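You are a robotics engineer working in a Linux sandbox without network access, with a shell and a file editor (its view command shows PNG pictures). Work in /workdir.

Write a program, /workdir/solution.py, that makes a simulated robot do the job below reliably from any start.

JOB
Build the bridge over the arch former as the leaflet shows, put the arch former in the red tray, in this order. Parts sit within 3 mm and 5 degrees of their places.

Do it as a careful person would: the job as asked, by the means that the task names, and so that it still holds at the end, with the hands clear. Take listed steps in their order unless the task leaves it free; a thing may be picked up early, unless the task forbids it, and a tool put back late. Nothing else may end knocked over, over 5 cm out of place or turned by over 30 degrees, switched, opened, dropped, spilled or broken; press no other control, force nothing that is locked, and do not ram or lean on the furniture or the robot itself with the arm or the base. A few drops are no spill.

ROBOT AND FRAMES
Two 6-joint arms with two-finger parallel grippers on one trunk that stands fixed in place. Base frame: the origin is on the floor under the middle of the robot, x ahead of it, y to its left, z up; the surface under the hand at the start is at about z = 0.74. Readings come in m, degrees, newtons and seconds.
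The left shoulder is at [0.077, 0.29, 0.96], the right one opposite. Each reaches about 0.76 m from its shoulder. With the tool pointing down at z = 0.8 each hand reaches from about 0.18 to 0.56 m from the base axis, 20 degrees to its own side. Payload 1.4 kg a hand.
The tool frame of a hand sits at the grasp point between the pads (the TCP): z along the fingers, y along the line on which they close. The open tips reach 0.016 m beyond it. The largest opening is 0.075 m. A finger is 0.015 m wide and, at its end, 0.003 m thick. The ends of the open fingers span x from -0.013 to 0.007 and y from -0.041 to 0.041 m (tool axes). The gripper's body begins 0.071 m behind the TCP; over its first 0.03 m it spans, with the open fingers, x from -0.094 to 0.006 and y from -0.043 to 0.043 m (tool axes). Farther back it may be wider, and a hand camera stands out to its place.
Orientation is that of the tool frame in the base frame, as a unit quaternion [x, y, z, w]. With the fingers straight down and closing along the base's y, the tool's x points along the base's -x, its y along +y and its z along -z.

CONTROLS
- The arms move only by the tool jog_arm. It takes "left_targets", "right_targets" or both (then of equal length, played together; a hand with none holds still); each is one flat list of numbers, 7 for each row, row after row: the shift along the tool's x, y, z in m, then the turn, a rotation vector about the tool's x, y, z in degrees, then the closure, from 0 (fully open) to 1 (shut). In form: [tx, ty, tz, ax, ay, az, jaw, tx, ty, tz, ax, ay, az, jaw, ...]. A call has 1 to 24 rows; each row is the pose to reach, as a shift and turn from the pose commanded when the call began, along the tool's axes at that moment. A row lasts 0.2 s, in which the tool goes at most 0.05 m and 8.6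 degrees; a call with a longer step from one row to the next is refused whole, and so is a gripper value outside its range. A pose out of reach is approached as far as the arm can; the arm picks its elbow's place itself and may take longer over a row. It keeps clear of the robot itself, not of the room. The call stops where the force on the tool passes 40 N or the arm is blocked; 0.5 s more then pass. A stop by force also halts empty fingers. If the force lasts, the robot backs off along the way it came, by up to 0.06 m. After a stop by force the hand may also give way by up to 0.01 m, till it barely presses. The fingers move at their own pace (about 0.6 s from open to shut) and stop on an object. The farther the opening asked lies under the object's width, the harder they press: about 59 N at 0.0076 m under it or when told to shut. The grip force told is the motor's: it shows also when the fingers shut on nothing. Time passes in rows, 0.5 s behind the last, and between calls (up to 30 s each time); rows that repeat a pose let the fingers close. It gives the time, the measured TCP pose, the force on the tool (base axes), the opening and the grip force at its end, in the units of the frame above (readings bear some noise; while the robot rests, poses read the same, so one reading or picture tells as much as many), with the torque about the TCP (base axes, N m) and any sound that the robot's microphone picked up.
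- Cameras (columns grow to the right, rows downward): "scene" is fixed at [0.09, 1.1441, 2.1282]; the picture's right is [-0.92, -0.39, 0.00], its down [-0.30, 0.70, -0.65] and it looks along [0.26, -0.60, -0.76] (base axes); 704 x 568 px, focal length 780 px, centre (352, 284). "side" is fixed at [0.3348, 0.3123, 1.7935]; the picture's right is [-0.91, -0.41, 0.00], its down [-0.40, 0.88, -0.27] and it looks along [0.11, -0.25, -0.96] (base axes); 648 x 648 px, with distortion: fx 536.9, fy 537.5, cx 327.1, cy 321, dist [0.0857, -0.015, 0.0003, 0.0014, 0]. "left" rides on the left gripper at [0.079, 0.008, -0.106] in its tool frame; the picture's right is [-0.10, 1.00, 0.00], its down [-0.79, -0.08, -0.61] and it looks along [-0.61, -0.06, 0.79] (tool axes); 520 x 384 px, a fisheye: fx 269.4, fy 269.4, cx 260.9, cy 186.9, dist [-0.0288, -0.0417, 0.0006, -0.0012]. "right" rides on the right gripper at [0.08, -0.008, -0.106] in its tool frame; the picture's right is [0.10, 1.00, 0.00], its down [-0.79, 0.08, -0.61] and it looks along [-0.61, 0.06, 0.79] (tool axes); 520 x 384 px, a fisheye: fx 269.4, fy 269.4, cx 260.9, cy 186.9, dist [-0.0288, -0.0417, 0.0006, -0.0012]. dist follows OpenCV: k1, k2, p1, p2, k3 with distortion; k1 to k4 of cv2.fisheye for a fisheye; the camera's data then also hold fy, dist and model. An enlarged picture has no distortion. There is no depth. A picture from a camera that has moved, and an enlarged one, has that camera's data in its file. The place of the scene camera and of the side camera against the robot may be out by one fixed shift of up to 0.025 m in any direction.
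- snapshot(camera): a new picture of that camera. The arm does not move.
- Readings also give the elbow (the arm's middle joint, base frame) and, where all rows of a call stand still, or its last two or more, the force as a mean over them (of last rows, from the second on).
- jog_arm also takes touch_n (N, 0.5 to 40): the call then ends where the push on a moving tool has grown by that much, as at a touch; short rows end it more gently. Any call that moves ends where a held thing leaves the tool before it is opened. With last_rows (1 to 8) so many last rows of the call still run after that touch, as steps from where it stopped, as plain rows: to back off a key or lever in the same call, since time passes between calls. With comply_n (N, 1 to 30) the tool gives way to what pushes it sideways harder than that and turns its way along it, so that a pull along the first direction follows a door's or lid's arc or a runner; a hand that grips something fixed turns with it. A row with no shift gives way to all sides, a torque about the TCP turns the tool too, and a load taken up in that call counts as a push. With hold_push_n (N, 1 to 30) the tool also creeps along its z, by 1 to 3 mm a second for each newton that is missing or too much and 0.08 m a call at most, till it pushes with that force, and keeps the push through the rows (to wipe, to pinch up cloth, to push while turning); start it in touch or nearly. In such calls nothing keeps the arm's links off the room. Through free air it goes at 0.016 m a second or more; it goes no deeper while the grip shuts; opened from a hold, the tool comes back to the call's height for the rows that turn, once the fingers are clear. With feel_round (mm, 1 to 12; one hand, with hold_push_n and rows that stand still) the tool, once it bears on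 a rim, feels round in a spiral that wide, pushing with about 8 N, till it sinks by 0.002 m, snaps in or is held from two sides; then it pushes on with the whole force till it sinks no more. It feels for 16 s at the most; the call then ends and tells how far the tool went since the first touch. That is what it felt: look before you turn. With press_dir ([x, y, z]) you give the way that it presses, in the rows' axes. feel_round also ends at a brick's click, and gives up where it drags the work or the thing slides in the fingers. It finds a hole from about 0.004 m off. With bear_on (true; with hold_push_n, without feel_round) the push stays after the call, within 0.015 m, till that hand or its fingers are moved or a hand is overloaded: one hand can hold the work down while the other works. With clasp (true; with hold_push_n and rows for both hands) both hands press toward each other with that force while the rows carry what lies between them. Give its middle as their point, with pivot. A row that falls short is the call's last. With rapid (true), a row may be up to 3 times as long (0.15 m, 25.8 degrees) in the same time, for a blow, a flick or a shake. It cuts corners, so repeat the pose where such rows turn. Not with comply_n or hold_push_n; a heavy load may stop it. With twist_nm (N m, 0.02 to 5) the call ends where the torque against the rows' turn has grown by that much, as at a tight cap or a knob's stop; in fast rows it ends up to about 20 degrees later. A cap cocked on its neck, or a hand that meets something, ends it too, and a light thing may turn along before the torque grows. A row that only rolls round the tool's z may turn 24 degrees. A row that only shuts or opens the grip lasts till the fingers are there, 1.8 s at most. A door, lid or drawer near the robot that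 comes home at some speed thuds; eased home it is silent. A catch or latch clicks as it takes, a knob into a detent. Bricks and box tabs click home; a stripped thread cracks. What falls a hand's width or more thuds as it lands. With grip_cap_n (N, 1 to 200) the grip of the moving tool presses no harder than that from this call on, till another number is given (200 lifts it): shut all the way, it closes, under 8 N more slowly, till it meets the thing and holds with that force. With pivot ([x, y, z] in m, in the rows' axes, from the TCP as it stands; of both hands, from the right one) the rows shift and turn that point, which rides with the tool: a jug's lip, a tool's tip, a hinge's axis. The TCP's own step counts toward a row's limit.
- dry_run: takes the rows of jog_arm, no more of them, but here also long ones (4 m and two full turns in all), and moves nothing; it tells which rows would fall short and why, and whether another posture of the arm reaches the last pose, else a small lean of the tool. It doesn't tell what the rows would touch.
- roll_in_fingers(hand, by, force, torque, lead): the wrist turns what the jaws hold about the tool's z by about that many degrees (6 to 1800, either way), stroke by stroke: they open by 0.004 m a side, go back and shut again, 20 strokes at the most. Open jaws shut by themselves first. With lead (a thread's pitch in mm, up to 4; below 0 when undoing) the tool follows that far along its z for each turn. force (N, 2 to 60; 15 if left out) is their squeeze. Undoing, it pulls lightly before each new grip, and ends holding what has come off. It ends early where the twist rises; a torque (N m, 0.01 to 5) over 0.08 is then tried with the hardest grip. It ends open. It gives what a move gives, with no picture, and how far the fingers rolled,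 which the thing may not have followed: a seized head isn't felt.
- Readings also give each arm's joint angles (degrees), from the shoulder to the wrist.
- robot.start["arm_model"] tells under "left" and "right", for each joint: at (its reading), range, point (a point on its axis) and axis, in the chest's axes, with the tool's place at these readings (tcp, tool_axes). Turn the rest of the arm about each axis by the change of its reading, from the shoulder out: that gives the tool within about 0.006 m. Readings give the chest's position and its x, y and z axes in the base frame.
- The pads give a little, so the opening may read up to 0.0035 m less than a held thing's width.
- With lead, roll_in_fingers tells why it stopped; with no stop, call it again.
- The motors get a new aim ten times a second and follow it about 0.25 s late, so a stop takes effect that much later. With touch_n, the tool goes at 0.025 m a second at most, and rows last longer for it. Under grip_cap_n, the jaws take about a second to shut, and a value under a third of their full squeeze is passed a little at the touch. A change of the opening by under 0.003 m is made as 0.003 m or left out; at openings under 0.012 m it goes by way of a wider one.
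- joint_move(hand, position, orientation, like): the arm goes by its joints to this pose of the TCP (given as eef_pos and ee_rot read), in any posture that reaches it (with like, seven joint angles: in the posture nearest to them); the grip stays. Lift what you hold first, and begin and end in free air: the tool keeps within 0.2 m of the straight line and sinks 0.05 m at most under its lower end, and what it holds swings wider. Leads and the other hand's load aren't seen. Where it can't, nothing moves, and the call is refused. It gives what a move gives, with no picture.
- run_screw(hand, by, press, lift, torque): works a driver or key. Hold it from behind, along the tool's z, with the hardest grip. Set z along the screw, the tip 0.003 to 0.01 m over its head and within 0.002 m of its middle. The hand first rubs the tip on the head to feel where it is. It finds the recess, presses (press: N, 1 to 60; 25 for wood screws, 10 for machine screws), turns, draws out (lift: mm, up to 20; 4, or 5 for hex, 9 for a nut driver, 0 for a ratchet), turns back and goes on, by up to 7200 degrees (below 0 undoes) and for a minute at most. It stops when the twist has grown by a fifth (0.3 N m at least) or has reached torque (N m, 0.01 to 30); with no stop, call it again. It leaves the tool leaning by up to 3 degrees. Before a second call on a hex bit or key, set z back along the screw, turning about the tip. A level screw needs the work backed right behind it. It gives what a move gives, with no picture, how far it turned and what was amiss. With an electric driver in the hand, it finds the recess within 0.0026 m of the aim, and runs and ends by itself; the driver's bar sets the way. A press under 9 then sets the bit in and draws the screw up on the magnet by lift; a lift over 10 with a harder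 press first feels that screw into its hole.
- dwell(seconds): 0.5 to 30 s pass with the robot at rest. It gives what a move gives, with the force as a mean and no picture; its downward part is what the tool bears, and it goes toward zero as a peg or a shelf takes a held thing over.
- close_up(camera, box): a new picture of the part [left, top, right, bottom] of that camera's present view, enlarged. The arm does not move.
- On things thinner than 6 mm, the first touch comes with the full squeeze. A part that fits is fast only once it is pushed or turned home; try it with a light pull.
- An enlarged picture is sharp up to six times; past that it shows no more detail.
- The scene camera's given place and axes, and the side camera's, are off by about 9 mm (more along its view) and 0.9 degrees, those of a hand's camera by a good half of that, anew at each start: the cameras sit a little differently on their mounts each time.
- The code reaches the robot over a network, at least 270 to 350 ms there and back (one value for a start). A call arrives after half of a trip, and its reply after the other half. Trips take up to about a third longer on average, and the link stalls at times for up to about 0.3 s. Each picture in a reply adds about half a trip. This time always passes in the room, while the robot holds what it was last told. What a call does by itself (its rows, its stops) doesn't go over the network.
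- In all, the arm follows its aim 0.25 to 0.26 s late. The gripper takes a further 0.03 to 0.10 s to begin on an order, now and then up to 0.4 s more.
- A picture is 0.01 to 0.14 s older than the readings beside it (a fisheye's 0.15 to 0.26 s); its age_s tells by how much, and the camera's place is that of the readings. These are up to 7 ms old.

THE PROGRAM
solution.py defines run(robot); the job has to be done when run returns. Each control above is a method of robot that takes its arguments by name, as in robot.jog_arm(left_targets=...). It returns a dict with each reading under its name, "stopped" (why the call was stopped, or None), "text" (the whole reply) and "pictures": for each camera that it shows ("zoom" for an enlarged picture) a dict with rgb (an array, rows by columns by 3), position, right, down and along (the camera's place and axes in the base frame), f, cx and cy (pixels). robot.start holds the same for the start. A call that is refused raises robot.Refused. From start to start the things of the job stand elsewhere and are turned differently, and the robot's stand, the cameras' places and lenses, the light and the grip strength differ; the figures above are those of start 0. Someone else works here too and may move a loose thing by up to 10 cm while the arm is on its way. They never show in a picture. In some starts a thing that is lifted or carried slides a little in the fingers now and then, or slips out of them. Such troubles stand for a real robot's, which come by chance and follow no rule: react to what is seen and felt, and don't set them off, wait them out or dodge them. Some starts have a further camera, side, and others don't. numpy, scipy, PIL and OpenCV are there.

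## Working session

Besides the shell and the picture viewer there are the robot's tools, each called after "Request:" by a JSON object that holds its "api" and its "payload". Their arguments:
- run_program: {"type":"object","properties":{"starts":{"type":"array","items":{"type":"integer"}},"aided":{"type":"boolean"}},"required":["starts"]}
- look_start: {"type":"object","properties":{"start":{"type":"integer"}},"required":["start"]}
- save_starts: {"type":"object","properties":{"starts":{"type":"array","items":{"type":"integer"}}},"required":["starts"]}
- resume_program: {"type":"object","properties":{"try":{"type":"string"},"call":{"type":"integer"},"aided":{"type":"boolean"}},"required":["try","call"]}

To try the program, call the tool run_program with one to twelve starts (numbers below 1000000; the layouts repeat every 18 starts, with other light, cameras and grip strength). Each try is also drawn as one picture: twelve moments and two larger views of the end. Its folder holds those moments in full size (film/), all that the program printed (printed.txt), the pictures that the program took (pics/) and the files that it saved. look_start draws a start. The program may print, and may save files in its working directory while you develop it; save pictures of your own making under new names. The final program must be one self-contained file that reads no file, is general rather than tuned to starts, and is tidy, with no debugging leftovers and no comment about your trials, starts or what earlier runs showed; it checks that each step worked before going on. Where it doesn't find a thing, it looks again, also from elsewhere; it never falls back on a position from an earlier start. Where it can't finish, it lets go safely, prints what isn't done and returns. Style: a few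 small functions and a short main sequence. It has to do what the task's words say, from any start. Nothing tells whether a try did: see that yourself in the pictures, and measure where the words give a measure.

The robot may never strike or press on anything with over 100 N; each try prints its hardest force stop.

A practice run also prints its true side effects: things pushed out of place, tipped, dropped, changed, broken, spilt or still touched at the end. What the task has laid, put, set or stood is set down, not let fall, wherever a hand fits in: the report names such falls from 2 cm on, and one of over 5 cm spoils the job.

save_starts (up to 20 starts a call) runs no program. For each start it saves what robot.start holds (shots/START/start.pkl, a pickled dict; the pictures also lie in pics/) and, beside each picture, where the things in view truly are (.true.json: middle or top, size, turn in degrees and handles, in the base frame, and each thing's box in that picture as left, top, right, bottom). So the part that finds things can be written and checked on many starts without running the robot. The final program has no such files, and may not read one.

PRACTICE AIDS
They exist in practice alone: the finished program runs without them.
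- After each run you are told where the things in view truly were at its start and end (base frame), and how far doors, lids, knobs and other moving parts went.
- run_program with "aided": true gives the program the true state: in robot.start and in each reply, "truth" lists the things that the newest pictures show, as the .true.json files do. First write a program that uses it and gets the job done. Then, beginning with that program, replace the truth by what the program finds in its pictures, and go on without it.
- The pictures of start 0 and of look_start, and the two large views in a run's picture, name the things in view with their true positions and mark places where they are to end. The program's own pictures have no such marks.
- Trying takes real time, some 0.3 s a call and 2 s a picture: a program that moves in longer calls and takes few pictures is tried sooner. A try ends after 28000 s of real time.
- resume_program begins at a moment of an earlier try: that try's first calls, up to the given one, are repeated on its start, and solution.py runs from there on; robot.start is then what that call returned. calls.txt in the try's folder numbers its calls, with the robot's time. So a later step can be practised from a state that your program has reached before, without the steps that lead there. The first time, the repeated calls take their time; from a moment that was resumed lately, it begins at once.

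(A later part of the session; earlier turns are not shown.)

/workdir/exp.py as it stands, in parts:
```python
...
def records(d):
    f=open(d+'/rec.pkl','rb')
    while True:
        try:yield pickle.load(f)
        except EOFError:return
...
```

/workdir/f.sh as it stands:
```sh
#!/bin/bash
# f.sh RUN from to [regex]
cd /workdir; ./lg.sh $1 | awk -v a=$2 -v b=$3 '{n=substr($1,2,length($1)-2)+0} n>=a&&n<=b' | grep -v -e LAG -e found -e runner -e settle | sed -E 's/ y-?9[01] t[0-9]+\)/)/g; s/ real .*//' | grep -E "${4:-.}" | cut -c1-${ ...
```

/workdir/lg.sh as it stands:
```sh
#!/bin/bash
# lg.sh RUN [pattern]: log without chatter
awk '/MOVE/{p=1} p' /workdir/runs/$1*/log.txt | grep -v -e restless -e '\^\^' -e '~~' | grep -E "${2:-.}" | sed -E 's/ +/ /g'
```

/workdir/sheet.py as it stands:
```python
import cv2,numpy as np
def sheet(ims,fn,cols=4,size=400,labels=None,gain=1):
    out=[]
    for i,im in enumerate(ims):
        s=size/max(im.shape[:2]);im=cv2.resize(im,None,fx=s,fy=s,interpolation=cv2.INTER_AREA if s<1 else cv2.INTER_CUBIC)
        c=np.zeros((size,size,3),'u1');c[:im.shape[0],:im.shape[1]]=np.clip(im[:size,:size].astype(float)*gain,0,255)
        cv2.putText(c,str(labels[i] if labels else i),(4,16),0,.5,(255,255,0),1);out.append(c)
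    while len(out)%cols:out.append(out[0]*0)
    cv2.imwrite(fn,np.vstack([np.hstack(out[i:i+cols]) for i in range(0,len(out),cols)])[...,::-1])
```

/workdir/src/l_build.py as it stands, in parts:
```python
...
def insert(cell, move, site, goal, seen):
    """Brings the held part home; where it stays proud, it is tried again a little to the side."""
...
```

View /tmp/s.png

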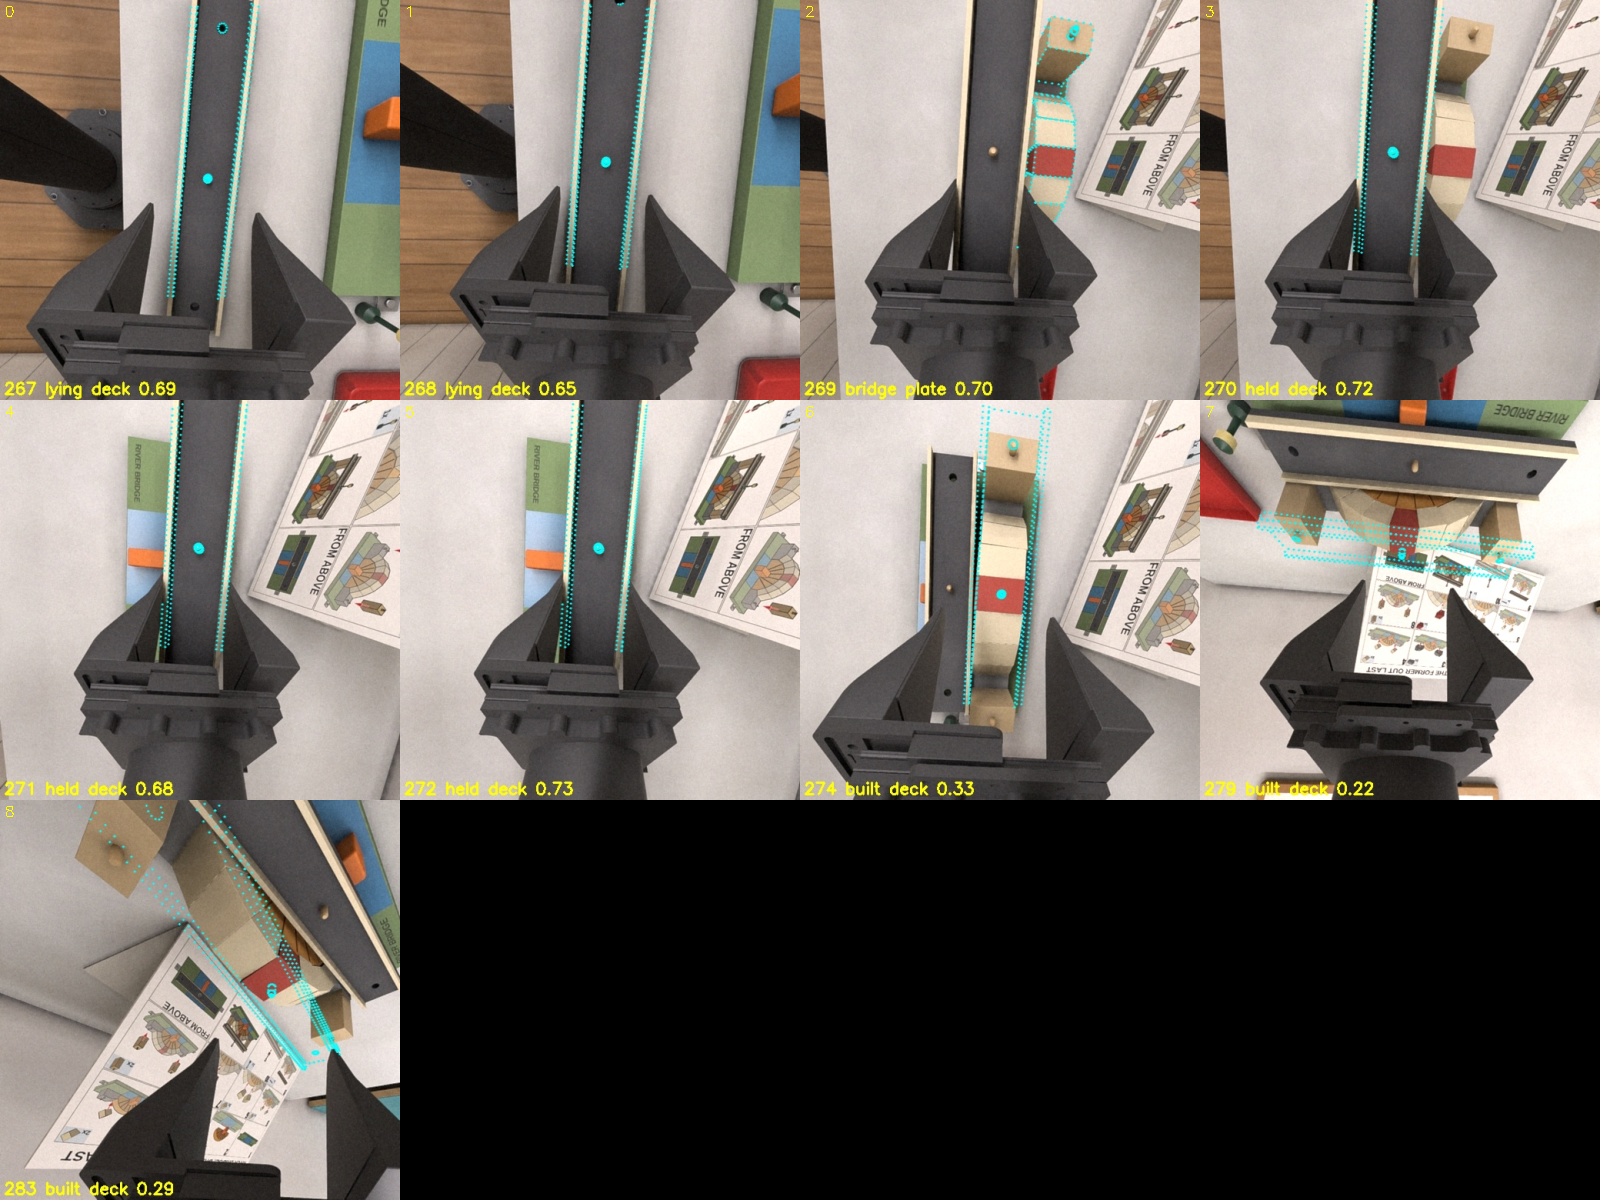

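```bash
cd /workdir; for d in runs/025_start{114,116,119} runs/032_start{121,123,126,132}; do grep -E "MOVE .* deck|held deck|end miss|hover miss|  goal|  lag|SITS deck|MOVE .* lamp" $d/log.txt | awk -v d=$(basename $d) '/MOVE.*lamp/{p=0} /MOVE.*deck/{p=1; sub(/ real.*/,""); gsub(/ +/," "); print d, $0; next} p{gsub(/ +/," "); print "      ", $0}'; done | cut -c1-150
```

```text
025_start114 [456] MOVE left deck w50 twist 0 from [474.81 92.83] to [630.05 57.56 850.86] last=True tilt 16 lean u34
       [467] #212 held deck 0.76 399 [-2.09 -0.65 0.96 0.04 3.34 0.05]
       [467] goal [ -0.48 0. 4.57 0. -12. 0. ] 6.17610947929926
       [469] #213 held deck 0.76 397 [-0.07 -0.11 -0.08 -0. 0.47 -0.01]
       [469] hover miss [ 1.15 1.5 -0.78 0.24 0.29 0.17]
       [473] lag [-0.29 -1.38 5.16 -0.26 0.21 -0.16]
       [474] #214 held deck 0.75 398 [-0.09 0.08 -0.03 0.19 0.37 0.06]
       [474] end miss [-0.18 -0.93 5.55 -0.07 0.69 -0.02] 4.1
       [477] #215 held deck 0.77 398 [-0.03 0.01 -0.01 0.02 0.27 -0. ]
       [477] hover miss [ 0.9 -0.11 2.09 0.04 0.69 0.04]
       [481] lag [ 0.32 -0.67 5.48 -0.26 0.21 0.05]
       [482] #216 held deck 0.75 398 [-0.07 0.02 -0. 0.15 0.22 0.05]
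       [482] end miss [ 0.73 -0.26 5.86 -0.16 0.51 0.15] 4.5
       [484] #217 held deck 0.77 398 [-0.01 -0.01 -0.03 0.03 0.19 -0.01]
       [484] hover miss [ 1.63 -0.28 1.36 -0.03 0.35 -0.1 ]
       [488] lag [-1.74 -1.64 5.64 -0.57 0.19 -0.28]
       [490] #218 held deck 0.72 341 [ 0.1 0.17 -0.36 0.53 0.01 0.14]
       [490] end miss [ 0.76 -1.23 5.87 -0.17 0.25 -0.18] 4.4
       [493] #219 held deck 0.73 337 [ 0. -0.05 -0.09 0.15 -0.06 0.07]
       [493] hover miss [ 0.03 -0.04 -1.16 0.05 0.09 -0.04]
       [495] lag [ 0.36 -0.87 5.27 -0.27 -0.09 -0.05]
       [496] #220 held deck 0.73 337 [ 0.05 -0.03 -0.07 0.18 -0.01 0.05]
       [496] end miss [-1.24 -0.4 5.34 -0.11 -0.04 0.04] 3.6
       [499] SITS deck12 [-0.43 -1.1 1.3 0. -0.27 0.24] 0.89 820 True
025_start116 [436] MOVE right deck w50 twist 0 from [371.27 -48.26] to [577.23 -40.65 845.57] last=True tilt 2 lean u24
       [448] #211 held deck 0.66 423 [ 0.61 -0.06 0.69 0.01 0.6 0.34]
       [448] goal [ -0.01 0. 0.77 -3.14 -0. 179.97] 7.239502811882945
       [450] #212 held deck 0.67 425 [-0.15 -0.1 0.23 0.02 0.63 0.02]
       [450] hover miss [-0.58 0.63 0.3 -0.12 0.33 0.01]
       [454] lag [-0.35 0.66 4.21 0.2 0.35 0.17]
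       [456] #213 held deck 0.69 427 [-0.18 0.1 0.1 0.09 0.67 0.02]
       [456] end miss [-1.17 1.65 4.36 0.36 0.88 0.25] 3.6
       [459] SITS deck12 [ 0.4 1.79 0.79 -0.24 0.19 0.02] 0.93 613 True
025_start119 [414] MOVE right deck w50 twist 0 from [379.41 -56.31] to [584.74 -56.65 845.57] last=True tilt 2 lean u30
       [424] #210 held deck 0.66 409 [0.07 0.08 0.36 0.04 0.44 0.43]
       [424] goal [ 0. 0. 0. 0. 0. 180.] 3.9309932152007425
       [427] #211 held deck 0.67 411 [-0.15 -0.17 0.07 -0.16 0.38 0. ]
       [427] hover miss [ 0.39 -1.27 -0.62 -0.28 0.17 -0.15]
       [431] lag [-0.33 1.48 4.24 0.39 0.35 0.02]
       [433] #212 held deck 0.68 408 [-0.05 0.18 0.09 0.19 0.53 -0. ]
       [433] end miss [-0.86 2.58 4.52 0.58 0.85 0.03] 4.3
       [436] #213 held deck 0.68 410 [-0.13 -0.07 -0.01 -0.13 0.46 -0.01]
       [436] hover miss [-0.3 1.49 1.21 0.52 0.89 -0.05]
       [440] lag [-0.12 1.27 4.39 0.41 0.07 0.09]
       [441] #214 held deck 0.69 406 [-0.03 0. 0.14 0.03 0.44 0.01]
       [441] end miss [-0.72 1.99 5.13 0.49 0.49 0.2 ] 4.5
       [443] #215 held deck 0.69 409 [-0.14 -0.05 0.04 -0.04 0.4 -0.01]
       [443] hover miss [-0.32 0.66 0. 0.2 0.69 0.13]
       [446] lag [ 0.21 4.15 12.16 2.2 -0.58 0.51]
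       [448] #216 held deck 0.68 416 [ 0.12 -0.15 -0.95 -1.37 0.51 -0.26]
       [448] end miss [ 2.05 5.65 12.67 0.82 -0.17 0.21] 12.8
       [450] #217 held deck 0.70 414 [-0.03 -0.3 -0.16 -0.64 0.25 -0.06]
       [450] hover miss [-0.42 2. 0.08 -0.12 0.41 0.01]
       [454] lag [ 0.02 1.36 5.44 0.29 -0.03 0.08]
       [456] #218 held deck 0.70 412 [-0.09 0.02 0.08 -0.09 0.2 -0.02]
       [456] end miss [-2.57 2.11 5.58 0.25 0.17 0.01] 4.3
       [458] #219 held deck 0.70 412 [-0.01 -0.1 0.06 -0.04 0.17 -0.02]
       [458] hover miss [-0.17 1.34 0.98 -0.13 -0.02 -0.06]
       [462] lag [-0.89 0.94 5.32 0.92 0.05 0.24]
       [464] #220 held deck 0.71 414 [-0.02 -0.12 -0.37 -0.63 0.2 -0.06]
       [464] end miss [-1.45 3.99 5.6 0.28 0.29 0.2 ] 4.4
       [467] #221 held deck 0.72 413 [-0.02 -0.02 -0.03 -0.15 0.11 -0.02]
       [467] hover miss [-0.19 0.77 -1.95 -0.51 0.15 0.16]
       [471] lag [-0.33 1.14 5.64 0.68 -0.09 0.04]
       [472] #222 held deck 0.71 413 [ 0.01 0.04 -0.28 -0.35 0.19 -0.04]
       [472] end miss [-0.73 -0.06 5.85 0.4 0.08 0.07] 4.9
       [475] #223 held deck 0.72 413 [ 0.02 -0.15 -0.05 -0.32 0.07 -0.05]
       [475] hover miss [-0.68 0.37 -0.24 -0.39 0.06 0.1 ]
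       [478] lag [-0.21 3.43 10.05 1.58 -0.38 0.3 ]
       [480] #224 held deck 0.72 424 [ 0.18 -0.6 -2.06 -3.32 0.27 -0.36]
       [480] end miss [ 0.01 4.43 9.51 -1.54 -0.23 0.87] 11.4
       [483] #225 held deck 0.73 427 [ 0.03 -0.16 -0.34 -0.59 -0.01 -0.06]
       [483] hover miss [ 0.24 0.56 -1.32 -1.16 -0.47 0.09]
       [486] lag [-1.35 1.19 5.83 0.34 -0.2 0.26]
       [487] #226 held deck 0.71 427 [ 0.01 0.09 -0.05 -0.05 -0.01 -0. ]
       [487] end miss [-1.58 1.62 6.3 0.37 -0.21 -0.69] 5.3
025_start119 [520] MOVE right deck w50 twist 0 from [404.2 -57.82] to [584.74 -56.65 845.57] last=True tilt 2 lean u30
       [531] #249 held deck 0.66 410 [ 0.28 -0.6 0.06 0.03 0.51 0.06]
       [531] goal [ 0. 0. 0. 0. 0. 180.] 3.5078661484910194
       [533] #250 held deck 0.68 412 [-0.12 -0.38 0.06 -0.1 0.4 -0. ]
       [533] hover miss [ 0.36 -0.42 -1.75 -0.48 0.32 -0. ]
       [536] lag [-0.31 1.28 3.82 0.15 0.04 0.07]
       [537] #251 held deck 0.68 408 [-0.1 0.15 0.11 0.26 0.49 0.03]
       [537] end miss [-0.74 2.1 4.03 0.45 0.52 0.04] 3.4
       [541] SITS deck12 [ 0.41 1.37 2.33 0.23 1.06 -0.29] 0.89 630 True
032_start121 [436] MOVE right deck w50 twist 0 from [339.7 -76.25] to [574.18 -43.96 846.33] last=True tilt 4 lean u30
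       [448] #227 held deck 0.73 338 [ 3.24 -0.68 1.94 0.28 -11.87 -0.23]
       [448] goal [ -0.85 0. 6.06 -25.05 -0. 178.25] 6.8050116697583505
       [451] #228 held deck 0.71 374 [ 0.01 -0.08 -0.34 -0.45 -0.36 0.06]
       [451] hover miss [-0.75 0.48 -1.5 -0.7 -0.29 -0.21]
       [453] lag [ 1.33 1.14 4.17 0.49 -0.42 0.42]
       [455] #229 held deck 0.75 464 [ 0.08 0.02 -0.05 -0.17 -0.47 0. ]
       [455] end miss [ 0.82 2.21 4.12 0.33 -0.85 0.4 ] 3.3
       [459] SITS deck12 [-1.78 1.56 1.85 2.11 -0.04 0.2 ] 0.75 486
032_start123 [465] MOVE left deck w50 twist 0 from [345.32 49.3 ] to [576.29 48.3 847.1 ] last=True tilt 6 lean u19
       [476] #237 held deck 0.65 427 [ 0.19 -0.21 0.63 -0.18 -0.38 -0.06]
       [476] goal [-0.12 0. 2.3 0. -6. 0. ] 4.506056193601837
       [479] #238 held deck 0.65 426 [-0.01 -0.16 0.11 -0.2 -0.08 -0.06]
       [479] hover miss [-0.03 1.03 -0.59 0.44 0.22 0.06]
       [482] lag [ 0.26 -1.18 1.78 -0.42 -0.05 -0.01]
       [484] #239 held deck 0.65 427 [-0.03 0.04 0.12 0.05 -0.09 0.01]
       [484] end miss [-0.35 -2.12 2.3 -0.44 -0.01 0. ] 1.4
       [487] SITS deck12 [ 0.45 -0.31 -0.03 0.17 -0.54 0.33] 0.83 708
032_start126 [442] MOVE right deck w50 twist 0 from [377.25 36.23] to [580.49 58.38 845.57] last=True tilt 2 lean u36
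       [452] #210 held deck 0.66 520 [ 2.77 -0.72 2.59 0.81 -8.6 0.59]
       [452] goal [ -0.33 0. 3.82 0. -10. 0. ] 8.508867162615696
       [455] #211 held deck 0.62 512 [ 0.09 -0.25 0.5 -0.12 -0.59 0.01]
       [455] hover miss [ 1.19 -1.91 0.15 -0.54 -0.88 0.07]
       [459] lag [-0.89 2.99 7.08 1.02 0.09 0.22]
       [460] #212 held deck 0.60 432 [-0.12 0.02 -0.31 0.04 0.22 -0.02]
       [460] end miss [-0.78 3.24 8.71 0.9 0.32 0.2 ] 9.1
       [462] #213 held deck 0.63 510 [ 0.09 -0.06 0.37 -0.03 -0.41 0.01]
       [462] hover miss [-0.66 1.48 3.08 0.03 0.01 0.12]
       [466] lag [-0.17 3.14 7.32 1.44 -0.05 0.31]
       [467] #214 held deck 0.60 432 [-0.12 -0.02 -0.27 0. 0.24 -0.01]
       [467] end miss [-0.14 3.15 9.21 1.29 0.18 0.29] 10.5
       [469] #215 held deck 0.63 511 [ 0.19 -0.01 0.27 -0.03 -0.34 0.02]
       [469] hover miss [ 1.6 0.14 -0.8 0. -0.13 0.05]
       [471] lag [ 0.33 0.61 0.88 0.41 -0.28 0.18]
       [472] #216 held deck 0.60 432 [-0.12 0.03 -0.23 0.02 0.17 -0.02]
       [472] end miss [ 2.57 0.41 1.35 0.22 -0.14 0.07] -0.1
       [475] SITS deck12 [ 0.08 -0.34 -0.4 -0.08 1.87 -0.06] 0.75 570
032_start132 [442] MOVE left deck w50 twist 0 from [471.46 91.68] to [627.86 55.63 850.86] last=True tilt 16 lean u34
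       [454] #215 held deck 0.71 387 [-1.16 1.11 1.49 0.22 4.24 -0.17]
       [454] goal [ -0.48 0. 4.57 0. -12. 0. ] 9.776596860592797
       [457] #216 held deck 0.69 384 [-0.22 -0.01 -0.02 -0. 0.6 0.01]
       [457] hover miss [-0.03 0.21 -0.79 0.43 0.53 0.21]
       [461] lag [-1.31 -1.75 4.99 -0.73 -0.03 -0.33]
       [462] #217 held deck 0.72 384 [-0.03 0.14 -0.33 0.59 0.54 0.14]
       [462] end miss [-1.43 -2.44 4.54 -0.1 0.36 -0.14] 3.0
       [466] SITS deck12 [-0.09 -0.53 -0.03 0.04 -0.06 0.19] 0.76 628
```

```bash
cd /workdir; export OMP_NUM_THREADS=1 OPENBLAS_NUM_THREADS=1; cat > deckw.py <<'EOF'
import sys;sys.path.insert(0,'/workdir')
from exp import *
import glob
for spec in sys.argv[1:]:
    run,a,b=spec.split(':');d=glob.glob(f'/workdir/runs/{run}*')[0];o=[]
    for i,(n,k,r) in enumerate(records(d)):
        if int(a)<=i<=int(b):
            if n=='jog_arm':
                h='left' if 'left_targets' in k else 'right';rows=np.reshape(k[h+'_targets'],(-1,7))
                o.append(f"{i}:{h[0]} n{len(rows)} w{r[h+'_grip_width']*1000:.1f} F{r[h+'_grasp_force']:.0f} z{r[h+'_eef_pos'][2]*1000:.0f}")
            elif r.get('truth') and r.get('pictures'):
                t=[t for t in (r['truth']['things'] if isinstance(r['truth'],dict) else r['truth']) if t['name']=='road deck']
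                if t:o.append(f"{i}:<{np.array(t[0]['centre'])*1000} t{t[0]['tilt']}>")
    print(run,*o,sep=' | ');print()
EOF
python3 deckw.py 032_start122:546:566 032_start121:440:456 025_start119:416:433 032_start133:436:446 032_start131:470:489 032_start123:468:484; grep -n '"deck": \[(X' old/*/f_plan.py | cut -c1-200
```

```text
032_start122 | 546:<[365. -99. 749.] t0> | 547:r n10 w66.2 F0 z777 | 548:<[365. -99. 749.] t0> | 549:<[365. -99. 749.] t0> | 550:r n10 w66.2 F0 z761 | 551:r n1 w49.4 F59 z761 | 552:r n11 w49.4 F60 z790 | 553:r n12 w49.4 F59 z899 | 554:<[509. -53. 886.] t4> | 555:<[509. -53. 886.] t4> | 556:r n17 w49.4 F60 z884 | 557:<[574. -45. 871.] t3> | 558:<[574. -45. 871.] t3> | 559:r n7 w49.4 F60 z884 | 560:r n12 w49.4 F60 z876 | 561:<[575. -44. 863.] t3> | 562:<[575. -44. 863.] t3> | 563:r n4 w65.9 F0 z876 | 564:r n14 w65.9 F0 z922 | 565:<[529. -43. 792.] t5> | 566:<[529. -44. 792.] t0>

032_start121 | 440:r n10 w66.1 F0 z781 | 441:<[347. -82. 749.] t0> | 442:<[347. -82. 749.] t0> | 443:r n10 w66.1 F0 z764 | 444:r n1 w49.6 F58 z764 | 445:r n11 w49.6 F58 z792 | 446:r n13 w49.6 F58 z902 | 447:<[508. -50. 888.] t5> | 448:<[508. -50. 888.] t5> | 449:r n17 w49.6 F58 z885 | 450:<[575. -49. 870.] t5> | 451:<[575. -49. 870.] t5> | 452:r n7 w49.6 F58 z886 | 453:r n12 w49.6 F58 z877 | 454:<[577. -48. 862.] t5> | 455:<[577. -48. 862.] t5> | 456:r n4 w65.9 F0 z875

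025_start119 | 416:<[375. -50. 749.] t0> | 417:r n10 w66.2 F0 z780 | 418:<[375. -50. 749.] t0> | 419:r n10 w66.2 F0 z765 | 420:r n1 w49.6 F60 z765 | 421:r n11 w49.6 F60 z792 | 422:r n14 w49.6 F60 z900 | 423:<[508. -50. 884.] t2> | 424:<[508. -50. 884.] t2> | 425:r n18 w49.6 F60 z880 | 426:<[581. -50. 863.] t1> | 427:<[581. -50. 863.] t1> | 428:r n7 w49.6 F60 z877 | 429:r n7 w49.6 F60 z879 | 430:r n6 w49.6 F60 z882 | 431:r n12 w49.6 F60 z870 | 432:<[581. -49. 855.] t0> | 433:<[581. -49. 855.] t0>

032_start133 | 436:l n21 w66.2 F0 z822 | 437:<[396.  59. 749.] t0> | 438:l n11 w66.2 F0 z785 | 439:<[396.  59. 749.] t0> | 440:l n10 w66.2 F0 z767 | 441:l n1 w49.5 F52 z767 | 442:l n11 w49.5 F52 z794 | 443:l n12 w49.5 F52 z909 | 444:<[557.  49. 889.] t14> | 445:<[557.  49. 889.] t14> | 446:l n11 w49.5 F52 z936

032_start131 | 470:<[394.  -9. 749.] t0> | 471:l n10 w66.2 F0 z786 | 472:<[394.  -9. 749.] t0> | 473:l n10 w66.2 F0 z770 | 474:l n1 w49.6 F59 z770 | 475:l n11 w49.6 F59 z797 | 476:l n14 w49.6 F59 z909 | 477:<[557.   1. 888.] t15> | 478:l n19 w49.6 F59 z893 | 479:<[628.   1. 871.] t13> | 480:<[628.   1. 871.] t13> | 481:l n12 w49.6 F58 z889 | 482:l n7 w49.6 F59 z888 | 483:l n7 w49.6 F59 z892 | 484:l n12 w49.6 F59 z882 | 485:<[613.   1. 862.] t8> | 486:l n4 w65.6 F0 z879 | 487:l n14 w65.6 F0 z925 | 488:<[573. -11. 807.] t90> | 489:<[573. -11. 807.] t90>

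032_start123 | 468:<[351.  50. 749.] t0> | 469:l n10 w66.2 F0 z781 | 470:<[351.  50. 749.] t0> | 471:l n10 w66.2 F0 z765 | 472:l n1 w49.7 F51 z765 | 473:l n11 w49.7 F51 z791 | 474:l n24 w49.7 F51 z894 | 475:l n5 w49.7 F51 z900 | 476:<[507.  49. 886.] t6> | 477:l n18 w49.7 F50 z882 | 478:<[579.  50. 868.] t6> | 479:<[579.  50. 868.] t6> | 480:l n6 w49.7 F51 z881 | 481:l n7 w49.7 F51 z882 | 482:l n12 w49.7 F51 z871 | 483:<[579.  48. 857.] t6> | 484:<[579.  48. 857.] t6>

old/src5/f_plan.py:24:    "deck": [(X, 50, [(0, y, z) for y in (-90, -60, -30, 30, 60, 90) for z in (4, 7)], 0)],
old/src_ctx6/f_plan.py:25:    "deck": [(X, 50, [(0, y, z) for y in (-90, -60, -30, 30, 60, 90) for z in (4, 7)], 0)],
old/src_ctx7/f_plan.py:25:    "deck": [(X, 50, [(0, y, z) for y in (-90, -60, -30, 30, 60, 90) for z in (4, 7)], 0)],
```

```bash
cd /workdir; export OMP_NUM_THREADS=1 OPENBLAS_NUM_THREADS=1; cat deckcal.py | head -40; ls runs/032_start122/pics | sed -n '1,3p'; ls runs/032_start122/pics | grep -E '^55[3-5]_'; python3 - <<'EOF'
import cv2,numpy as np,glob
a=cv2.imread('/workdir/runs/032_start122/fits/268.jpg');b=cv2.imread('/workdir/runs/032_start122/fits/270.jpg')
f=sorted(glob.glob('/workdir/runs/032_start122/pics/*zoom.png'),key=lambda f:int(f.split('/')[-1].split('_')[0]));print(len(f),f[-1],a.shape)
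c=lambda im:cv2.resize(im[100:360,150:370],None,fx=3.4,fy=3.4,interpolation=cv2.INTER_CUBIC)
cv2.imwrite('/tmp/s.png',np.hstack([c(a),c(b)]))
EOF
```

```text
import sys;sys.path.insert(0,'/workdir')
from exp import *
import glob
def views(run,lo,hi):
    d='/workdir/runs/'+run;z=iter(sorted(glob.glob(d+'/pics/*zoom.png'),key=lambda f:int(os.path.basename(f).split('_')[0])))
    snaps=sorted(int(os.path.basename(f)[:-4]) for f in glob.glob(d+'/snaps/*.pkl'))
    for i,(n,k,r) in enumerate(records(d)):
        if 'zoom' in r['pictures']:
            f=next(z)
            if lo<=i<=hi:
                c=restored(None,f'{d}/snaps/{max(s for s in snaps if s<=i)}.pkl');a=c.arms[k['camera']=='right']
                p=r['pictures']['zoom'];p['rgb']=cv2.imread(f)[...,::-1];a.read=picture_pose(p)@inv(a.given_mount);a.width=75
                yield i,c,a,View(p,a.tool@a.mount)
def deck(p):
    w,ri,ro,rt,st,sb,L,RL,hy,hr,ph=p
    return Shape([("slate", box((-w,w), (-L,L), (sb,st))), peg(0, 0, st, ph)]+[("tan", box((ri*s,ro*s), (-RL,RL), (st,rt))) for s in (1, -1)],[line for s in (1, -1) for line in loop("slate", lathe([(hr,st)], 0, hy*s, 12))])
if __name__=='__main__':
    D=[]
    for run,lo,hi in(('025_start109',424,466),('025_start111',457,493),('025_start114',490,535),('025_start116',455,495),('025_start119',540,572)):
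        for i,c,a,v in views(run,lo,hi):
            dk=[p for p in c.built() if p.kind=='deck']
            if not dk:continue
            bl=a.blockers()+[p.body for p in c.parts if p.kind in('deck','lamp')]
            c.parts=[p for p in c.parts if p.kind not in('deck','lamp')]
            f=best_fit(c.bridge(),c.plate.T,v,(2,.5),bl)
            if f.score>.55 and f.count>450:D.append((run,i,v,f.T,a.blockers()))
    print(len(D),[(r[-3:],i) for r,i,*_ in D])
    p=np.array([25,21,25,16,8,0,140,140,117,3.9,10.7]);off={r:np.zeros(3) for r,*_ in D}
    def score(p,only=None):
        sh=deck(p);s=0
        for r,i,v,P,bl in D:
            if only and r!=only:continue
            px,nm,*_=edge_points(sh,P@shift(*off[r][:2],88.8)@turn(Z,off[r][2]),v,bl,8)
            if len(px)<10:continue
            w,o=crests(edge_strengths(v,px,nm,5));s+=((w/(1+(o/1.5)**2)).max(1)-.3).sum()
        return s
    for step in(.6,.4,.25,.15,.1):
        for r in off:
            for j in range(3):
                o=off[r][j];S=[]
000_left.json
000_left.png
000_right.json
555_zoom.json
555_zoom.png
465 /workdir/runs/032_start122/pics/1172_zoom.png (520, 520, 3)
```

View /tmp/s.png

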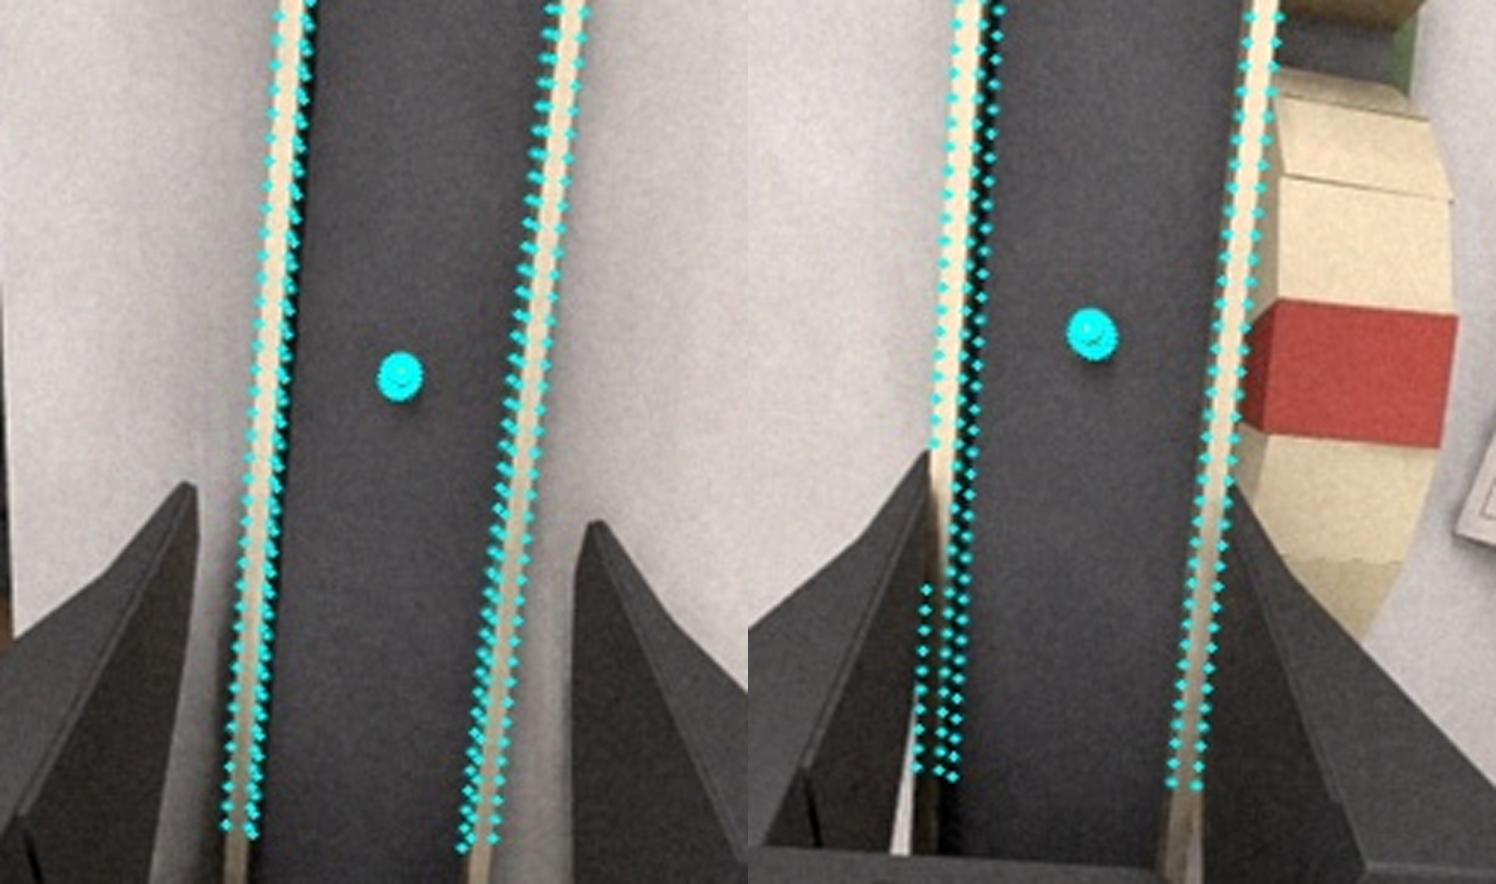

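```bash
cd /workdir; export OMP_NUM_THREADS=1 OPENBLAS_NUM_THREADS=1; W=170 ./f.sh 032_start122 101 183 | grep -v -e "bridge plate" | cut -c1-170; python3 - <<'EOF'
import sys;sys.path.insert(0,'/workdir')
from exp import *
for i,(n,k,r) in enumerate(records('/workdir/runs/032_start122')):
    if 158<=i<=164 and n=='jog_arm':print(i,len(k.get('right_targets',k.get('left_targets')))//7,np.array(r['right_eef_pos'])*1000,r['right_force'],r['right_joint angles'],r['right_grip_width'],r['stopped'])
EOF
```

```text
[101] MOVE left abutment w44 twist 0 from [337.08 75.94] to [581.05 43.44 751.15] last=True tilt 3 lean u24
[104] #43 lying abutment 0.72 303 [ 1.31 1.96 -1.83 -0.06 0.45 -0.29]
[104] MOVE right abutment w44 twist 0 from [ 428.23 -390.54] to [433.08 75.94 740. ] last=False tilt 0 lean d18
[107] #44 lying abutment 0.64 437 [ 4.32 2.47 -0.9 -0.38 0.15 0.58]
[109] #45 lying abutment 0.62 502 [ 0.15 -0.12 0.3 -0.2 0.15 0.05]
[114] #46 held abutment 0.60 566 [ 0.48 -0.41 -0.11 0.03 0.06 0.11]
[117] MOVE left abutment w44 twist 0 from [433.08 75.94] to [581.05 43.44 751.15] last=True tilt 3 lean u24
[122] #47 lying abutment 0.57 340 [-2.45 2.11 -0.3 -0.28 0.32 -0.35]
[125] #48 lying abutment 0.60 355 [-0.29 0.33 -0.32 -0.07 0.2 -0.04]
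[132] #50 held abutment 0.60 320 [-0.5 1.77 0.55 -0.34 -0.02 -0.01]
[132] goal [-0.03 0. 1.15 0. -3. 0. ] 8.927351177943365
[135] #52 held abutment 0.63 299 [-0.15 -0.04 0.34 0.21 0.22 0.2 ]
[135] hover miss [1.94 2.46 0.72 0.15 0.32 0.37]
[138] lag [-0.47 0.19 0.57 0.24 0.23 -0.18]
[139] lag [ 2.07 1.8 -0.56 0.48 -0.31 0.1 ]
[140] lag [ 2.47 0.83 0.2 0.72 -0.31 0.36]
[141] lag [ 1.14 0.87 1.05 0.91 -0.34 0.26]
[143] #54 held abutment 0.57 281 [-0.09 0.09 -0.01 0.02 0.15 -0.05]
[143] end miss [ 2.26 0.73 -0.24 1.78 0.6 0.49] 0.0
[147] #56 built abutment 0.68 301 [-0.87 -0.29 -0.28 0.38 0.09 -0.18]
[147] SITS abut1 [-0.84 -0.42 -0.28 0.38 0.09 -0.18] 0.68 301
[147] TRUTH a1(0,-0.5,0.2)
[147] MOVE left abutment w65 twist 0 from [332.92 76.43] to [336.01 274.87 762. ] last=False tilt 90 lean u42
[150] #57 lying abutment 0.73 353 [ 0.36 -4.62 1.02 -0.42 0.35 0.3 ]
[150] MOVE right abutment w44 twist 0 from [338.61 73.24] to [ 581. -155.56 751.92] last=True tilt 5 lean d5
[153] #58 lying abutment 0.68 401 [-0.81 2.82 3. 0.64 -0.27 -0.35]
[155] #59 lying abutment 0.68 420 [-0.77 0.86 0.51 0.2 -0.07 0.13]
[161] #61 held abutment 0.66 327 [-0.1 -0.45 2.06 2.98 0.55 0.57]
[161] goal [-0.03 0. 1.15 0. -3. 0. ] 4.488032586157097
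[162] STOP ['time_s: 410.7', "right joints allow a turn about the tool's z of: [10.0, -20.0]", 'stops so far: 1, the hardest at 45 N', 'stopped in row 8 (right hand): the
[162] TROUBLE the right arm did not get there: stopped in row 8 (right hand): the force on the tool passed its limit at 45 N (the readings are from after the stop); the c
[174] #63 built former 0.15 277 [ 0.27 0.48 -0.03 0.05 0.02 -0.26]
[174] SITS form0 None 0.15 277
[174] #64 built abutment 0.71 173 [ 0.05 -0.08 -0.05 0.07 0. -0.01]
[174] SITS abut1 [ 0.05 -0.1 -0.05 0.07 0. -0.01] 0.71 173
[174] TRUTH a1(0,-0.5,0.2)
[177] #66 built former 0.17 364 [-0.99 0.47 -0.03 -0.05 -0.15 -0.26]
[177] SITS form0 None 0.17 364
[177] TRUTH a1(0,-0.5,0.2)
[179] #68 built former 0.17 386 [-0.62 0.51 0.13 0.04 0.12 0.1 ]
[179] SITS form0 None 0.17 386
[179] TRUTH a1(0,-0.5,0.2)
[181] #70 built former 0.20 354 [-8.17 2.2 -0.34 -0.56 -0.85 -0.2 ]
[181] SITS form0 None 0.2 354
[181] TRUTH a1(0,-0.5,0.2)
[181] LOST form0
158 11 [338.2  82.9 805. ] [2.6, 1.9, -1.8] [50.5, 65.6, 0.0, 43.9, 71.3, 88.7, 35.5] 0.0435 None
159 23 [ 571.1 -151.3  841.2] [-3.7, -7.6, 26.1] [11.2, 63.0, 0.0, 40.8, 72.7, 88.8, 101.1] 0.0435 None
162 13 [ 572.9 -150.8  834. ] [2.5, -2.5, 13.9] [12.4, 62.8, 0.0, 42.4, 70.8, 92.5, 101.4] 0.0437 stopped in row 8 (right hand): the force on the tool passed its limit at 45 N (the readings are from after the stop); the commanded pose is now the measured one
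163 11 [ 573.2 -151.7  833.6] [0.4, -3.5, 14.1] [12.4, 62.8, 0.0, 42.4, 70.7, 92.8, 101.5] 0.0437 None
164 1 [ 573.2 -151.9  833.5] [-0.7, -3.2, 12.3] [12.4, 62.8, 0.0, 42.4, 70.7, 92.8, 101.5] 0.0437 None
```

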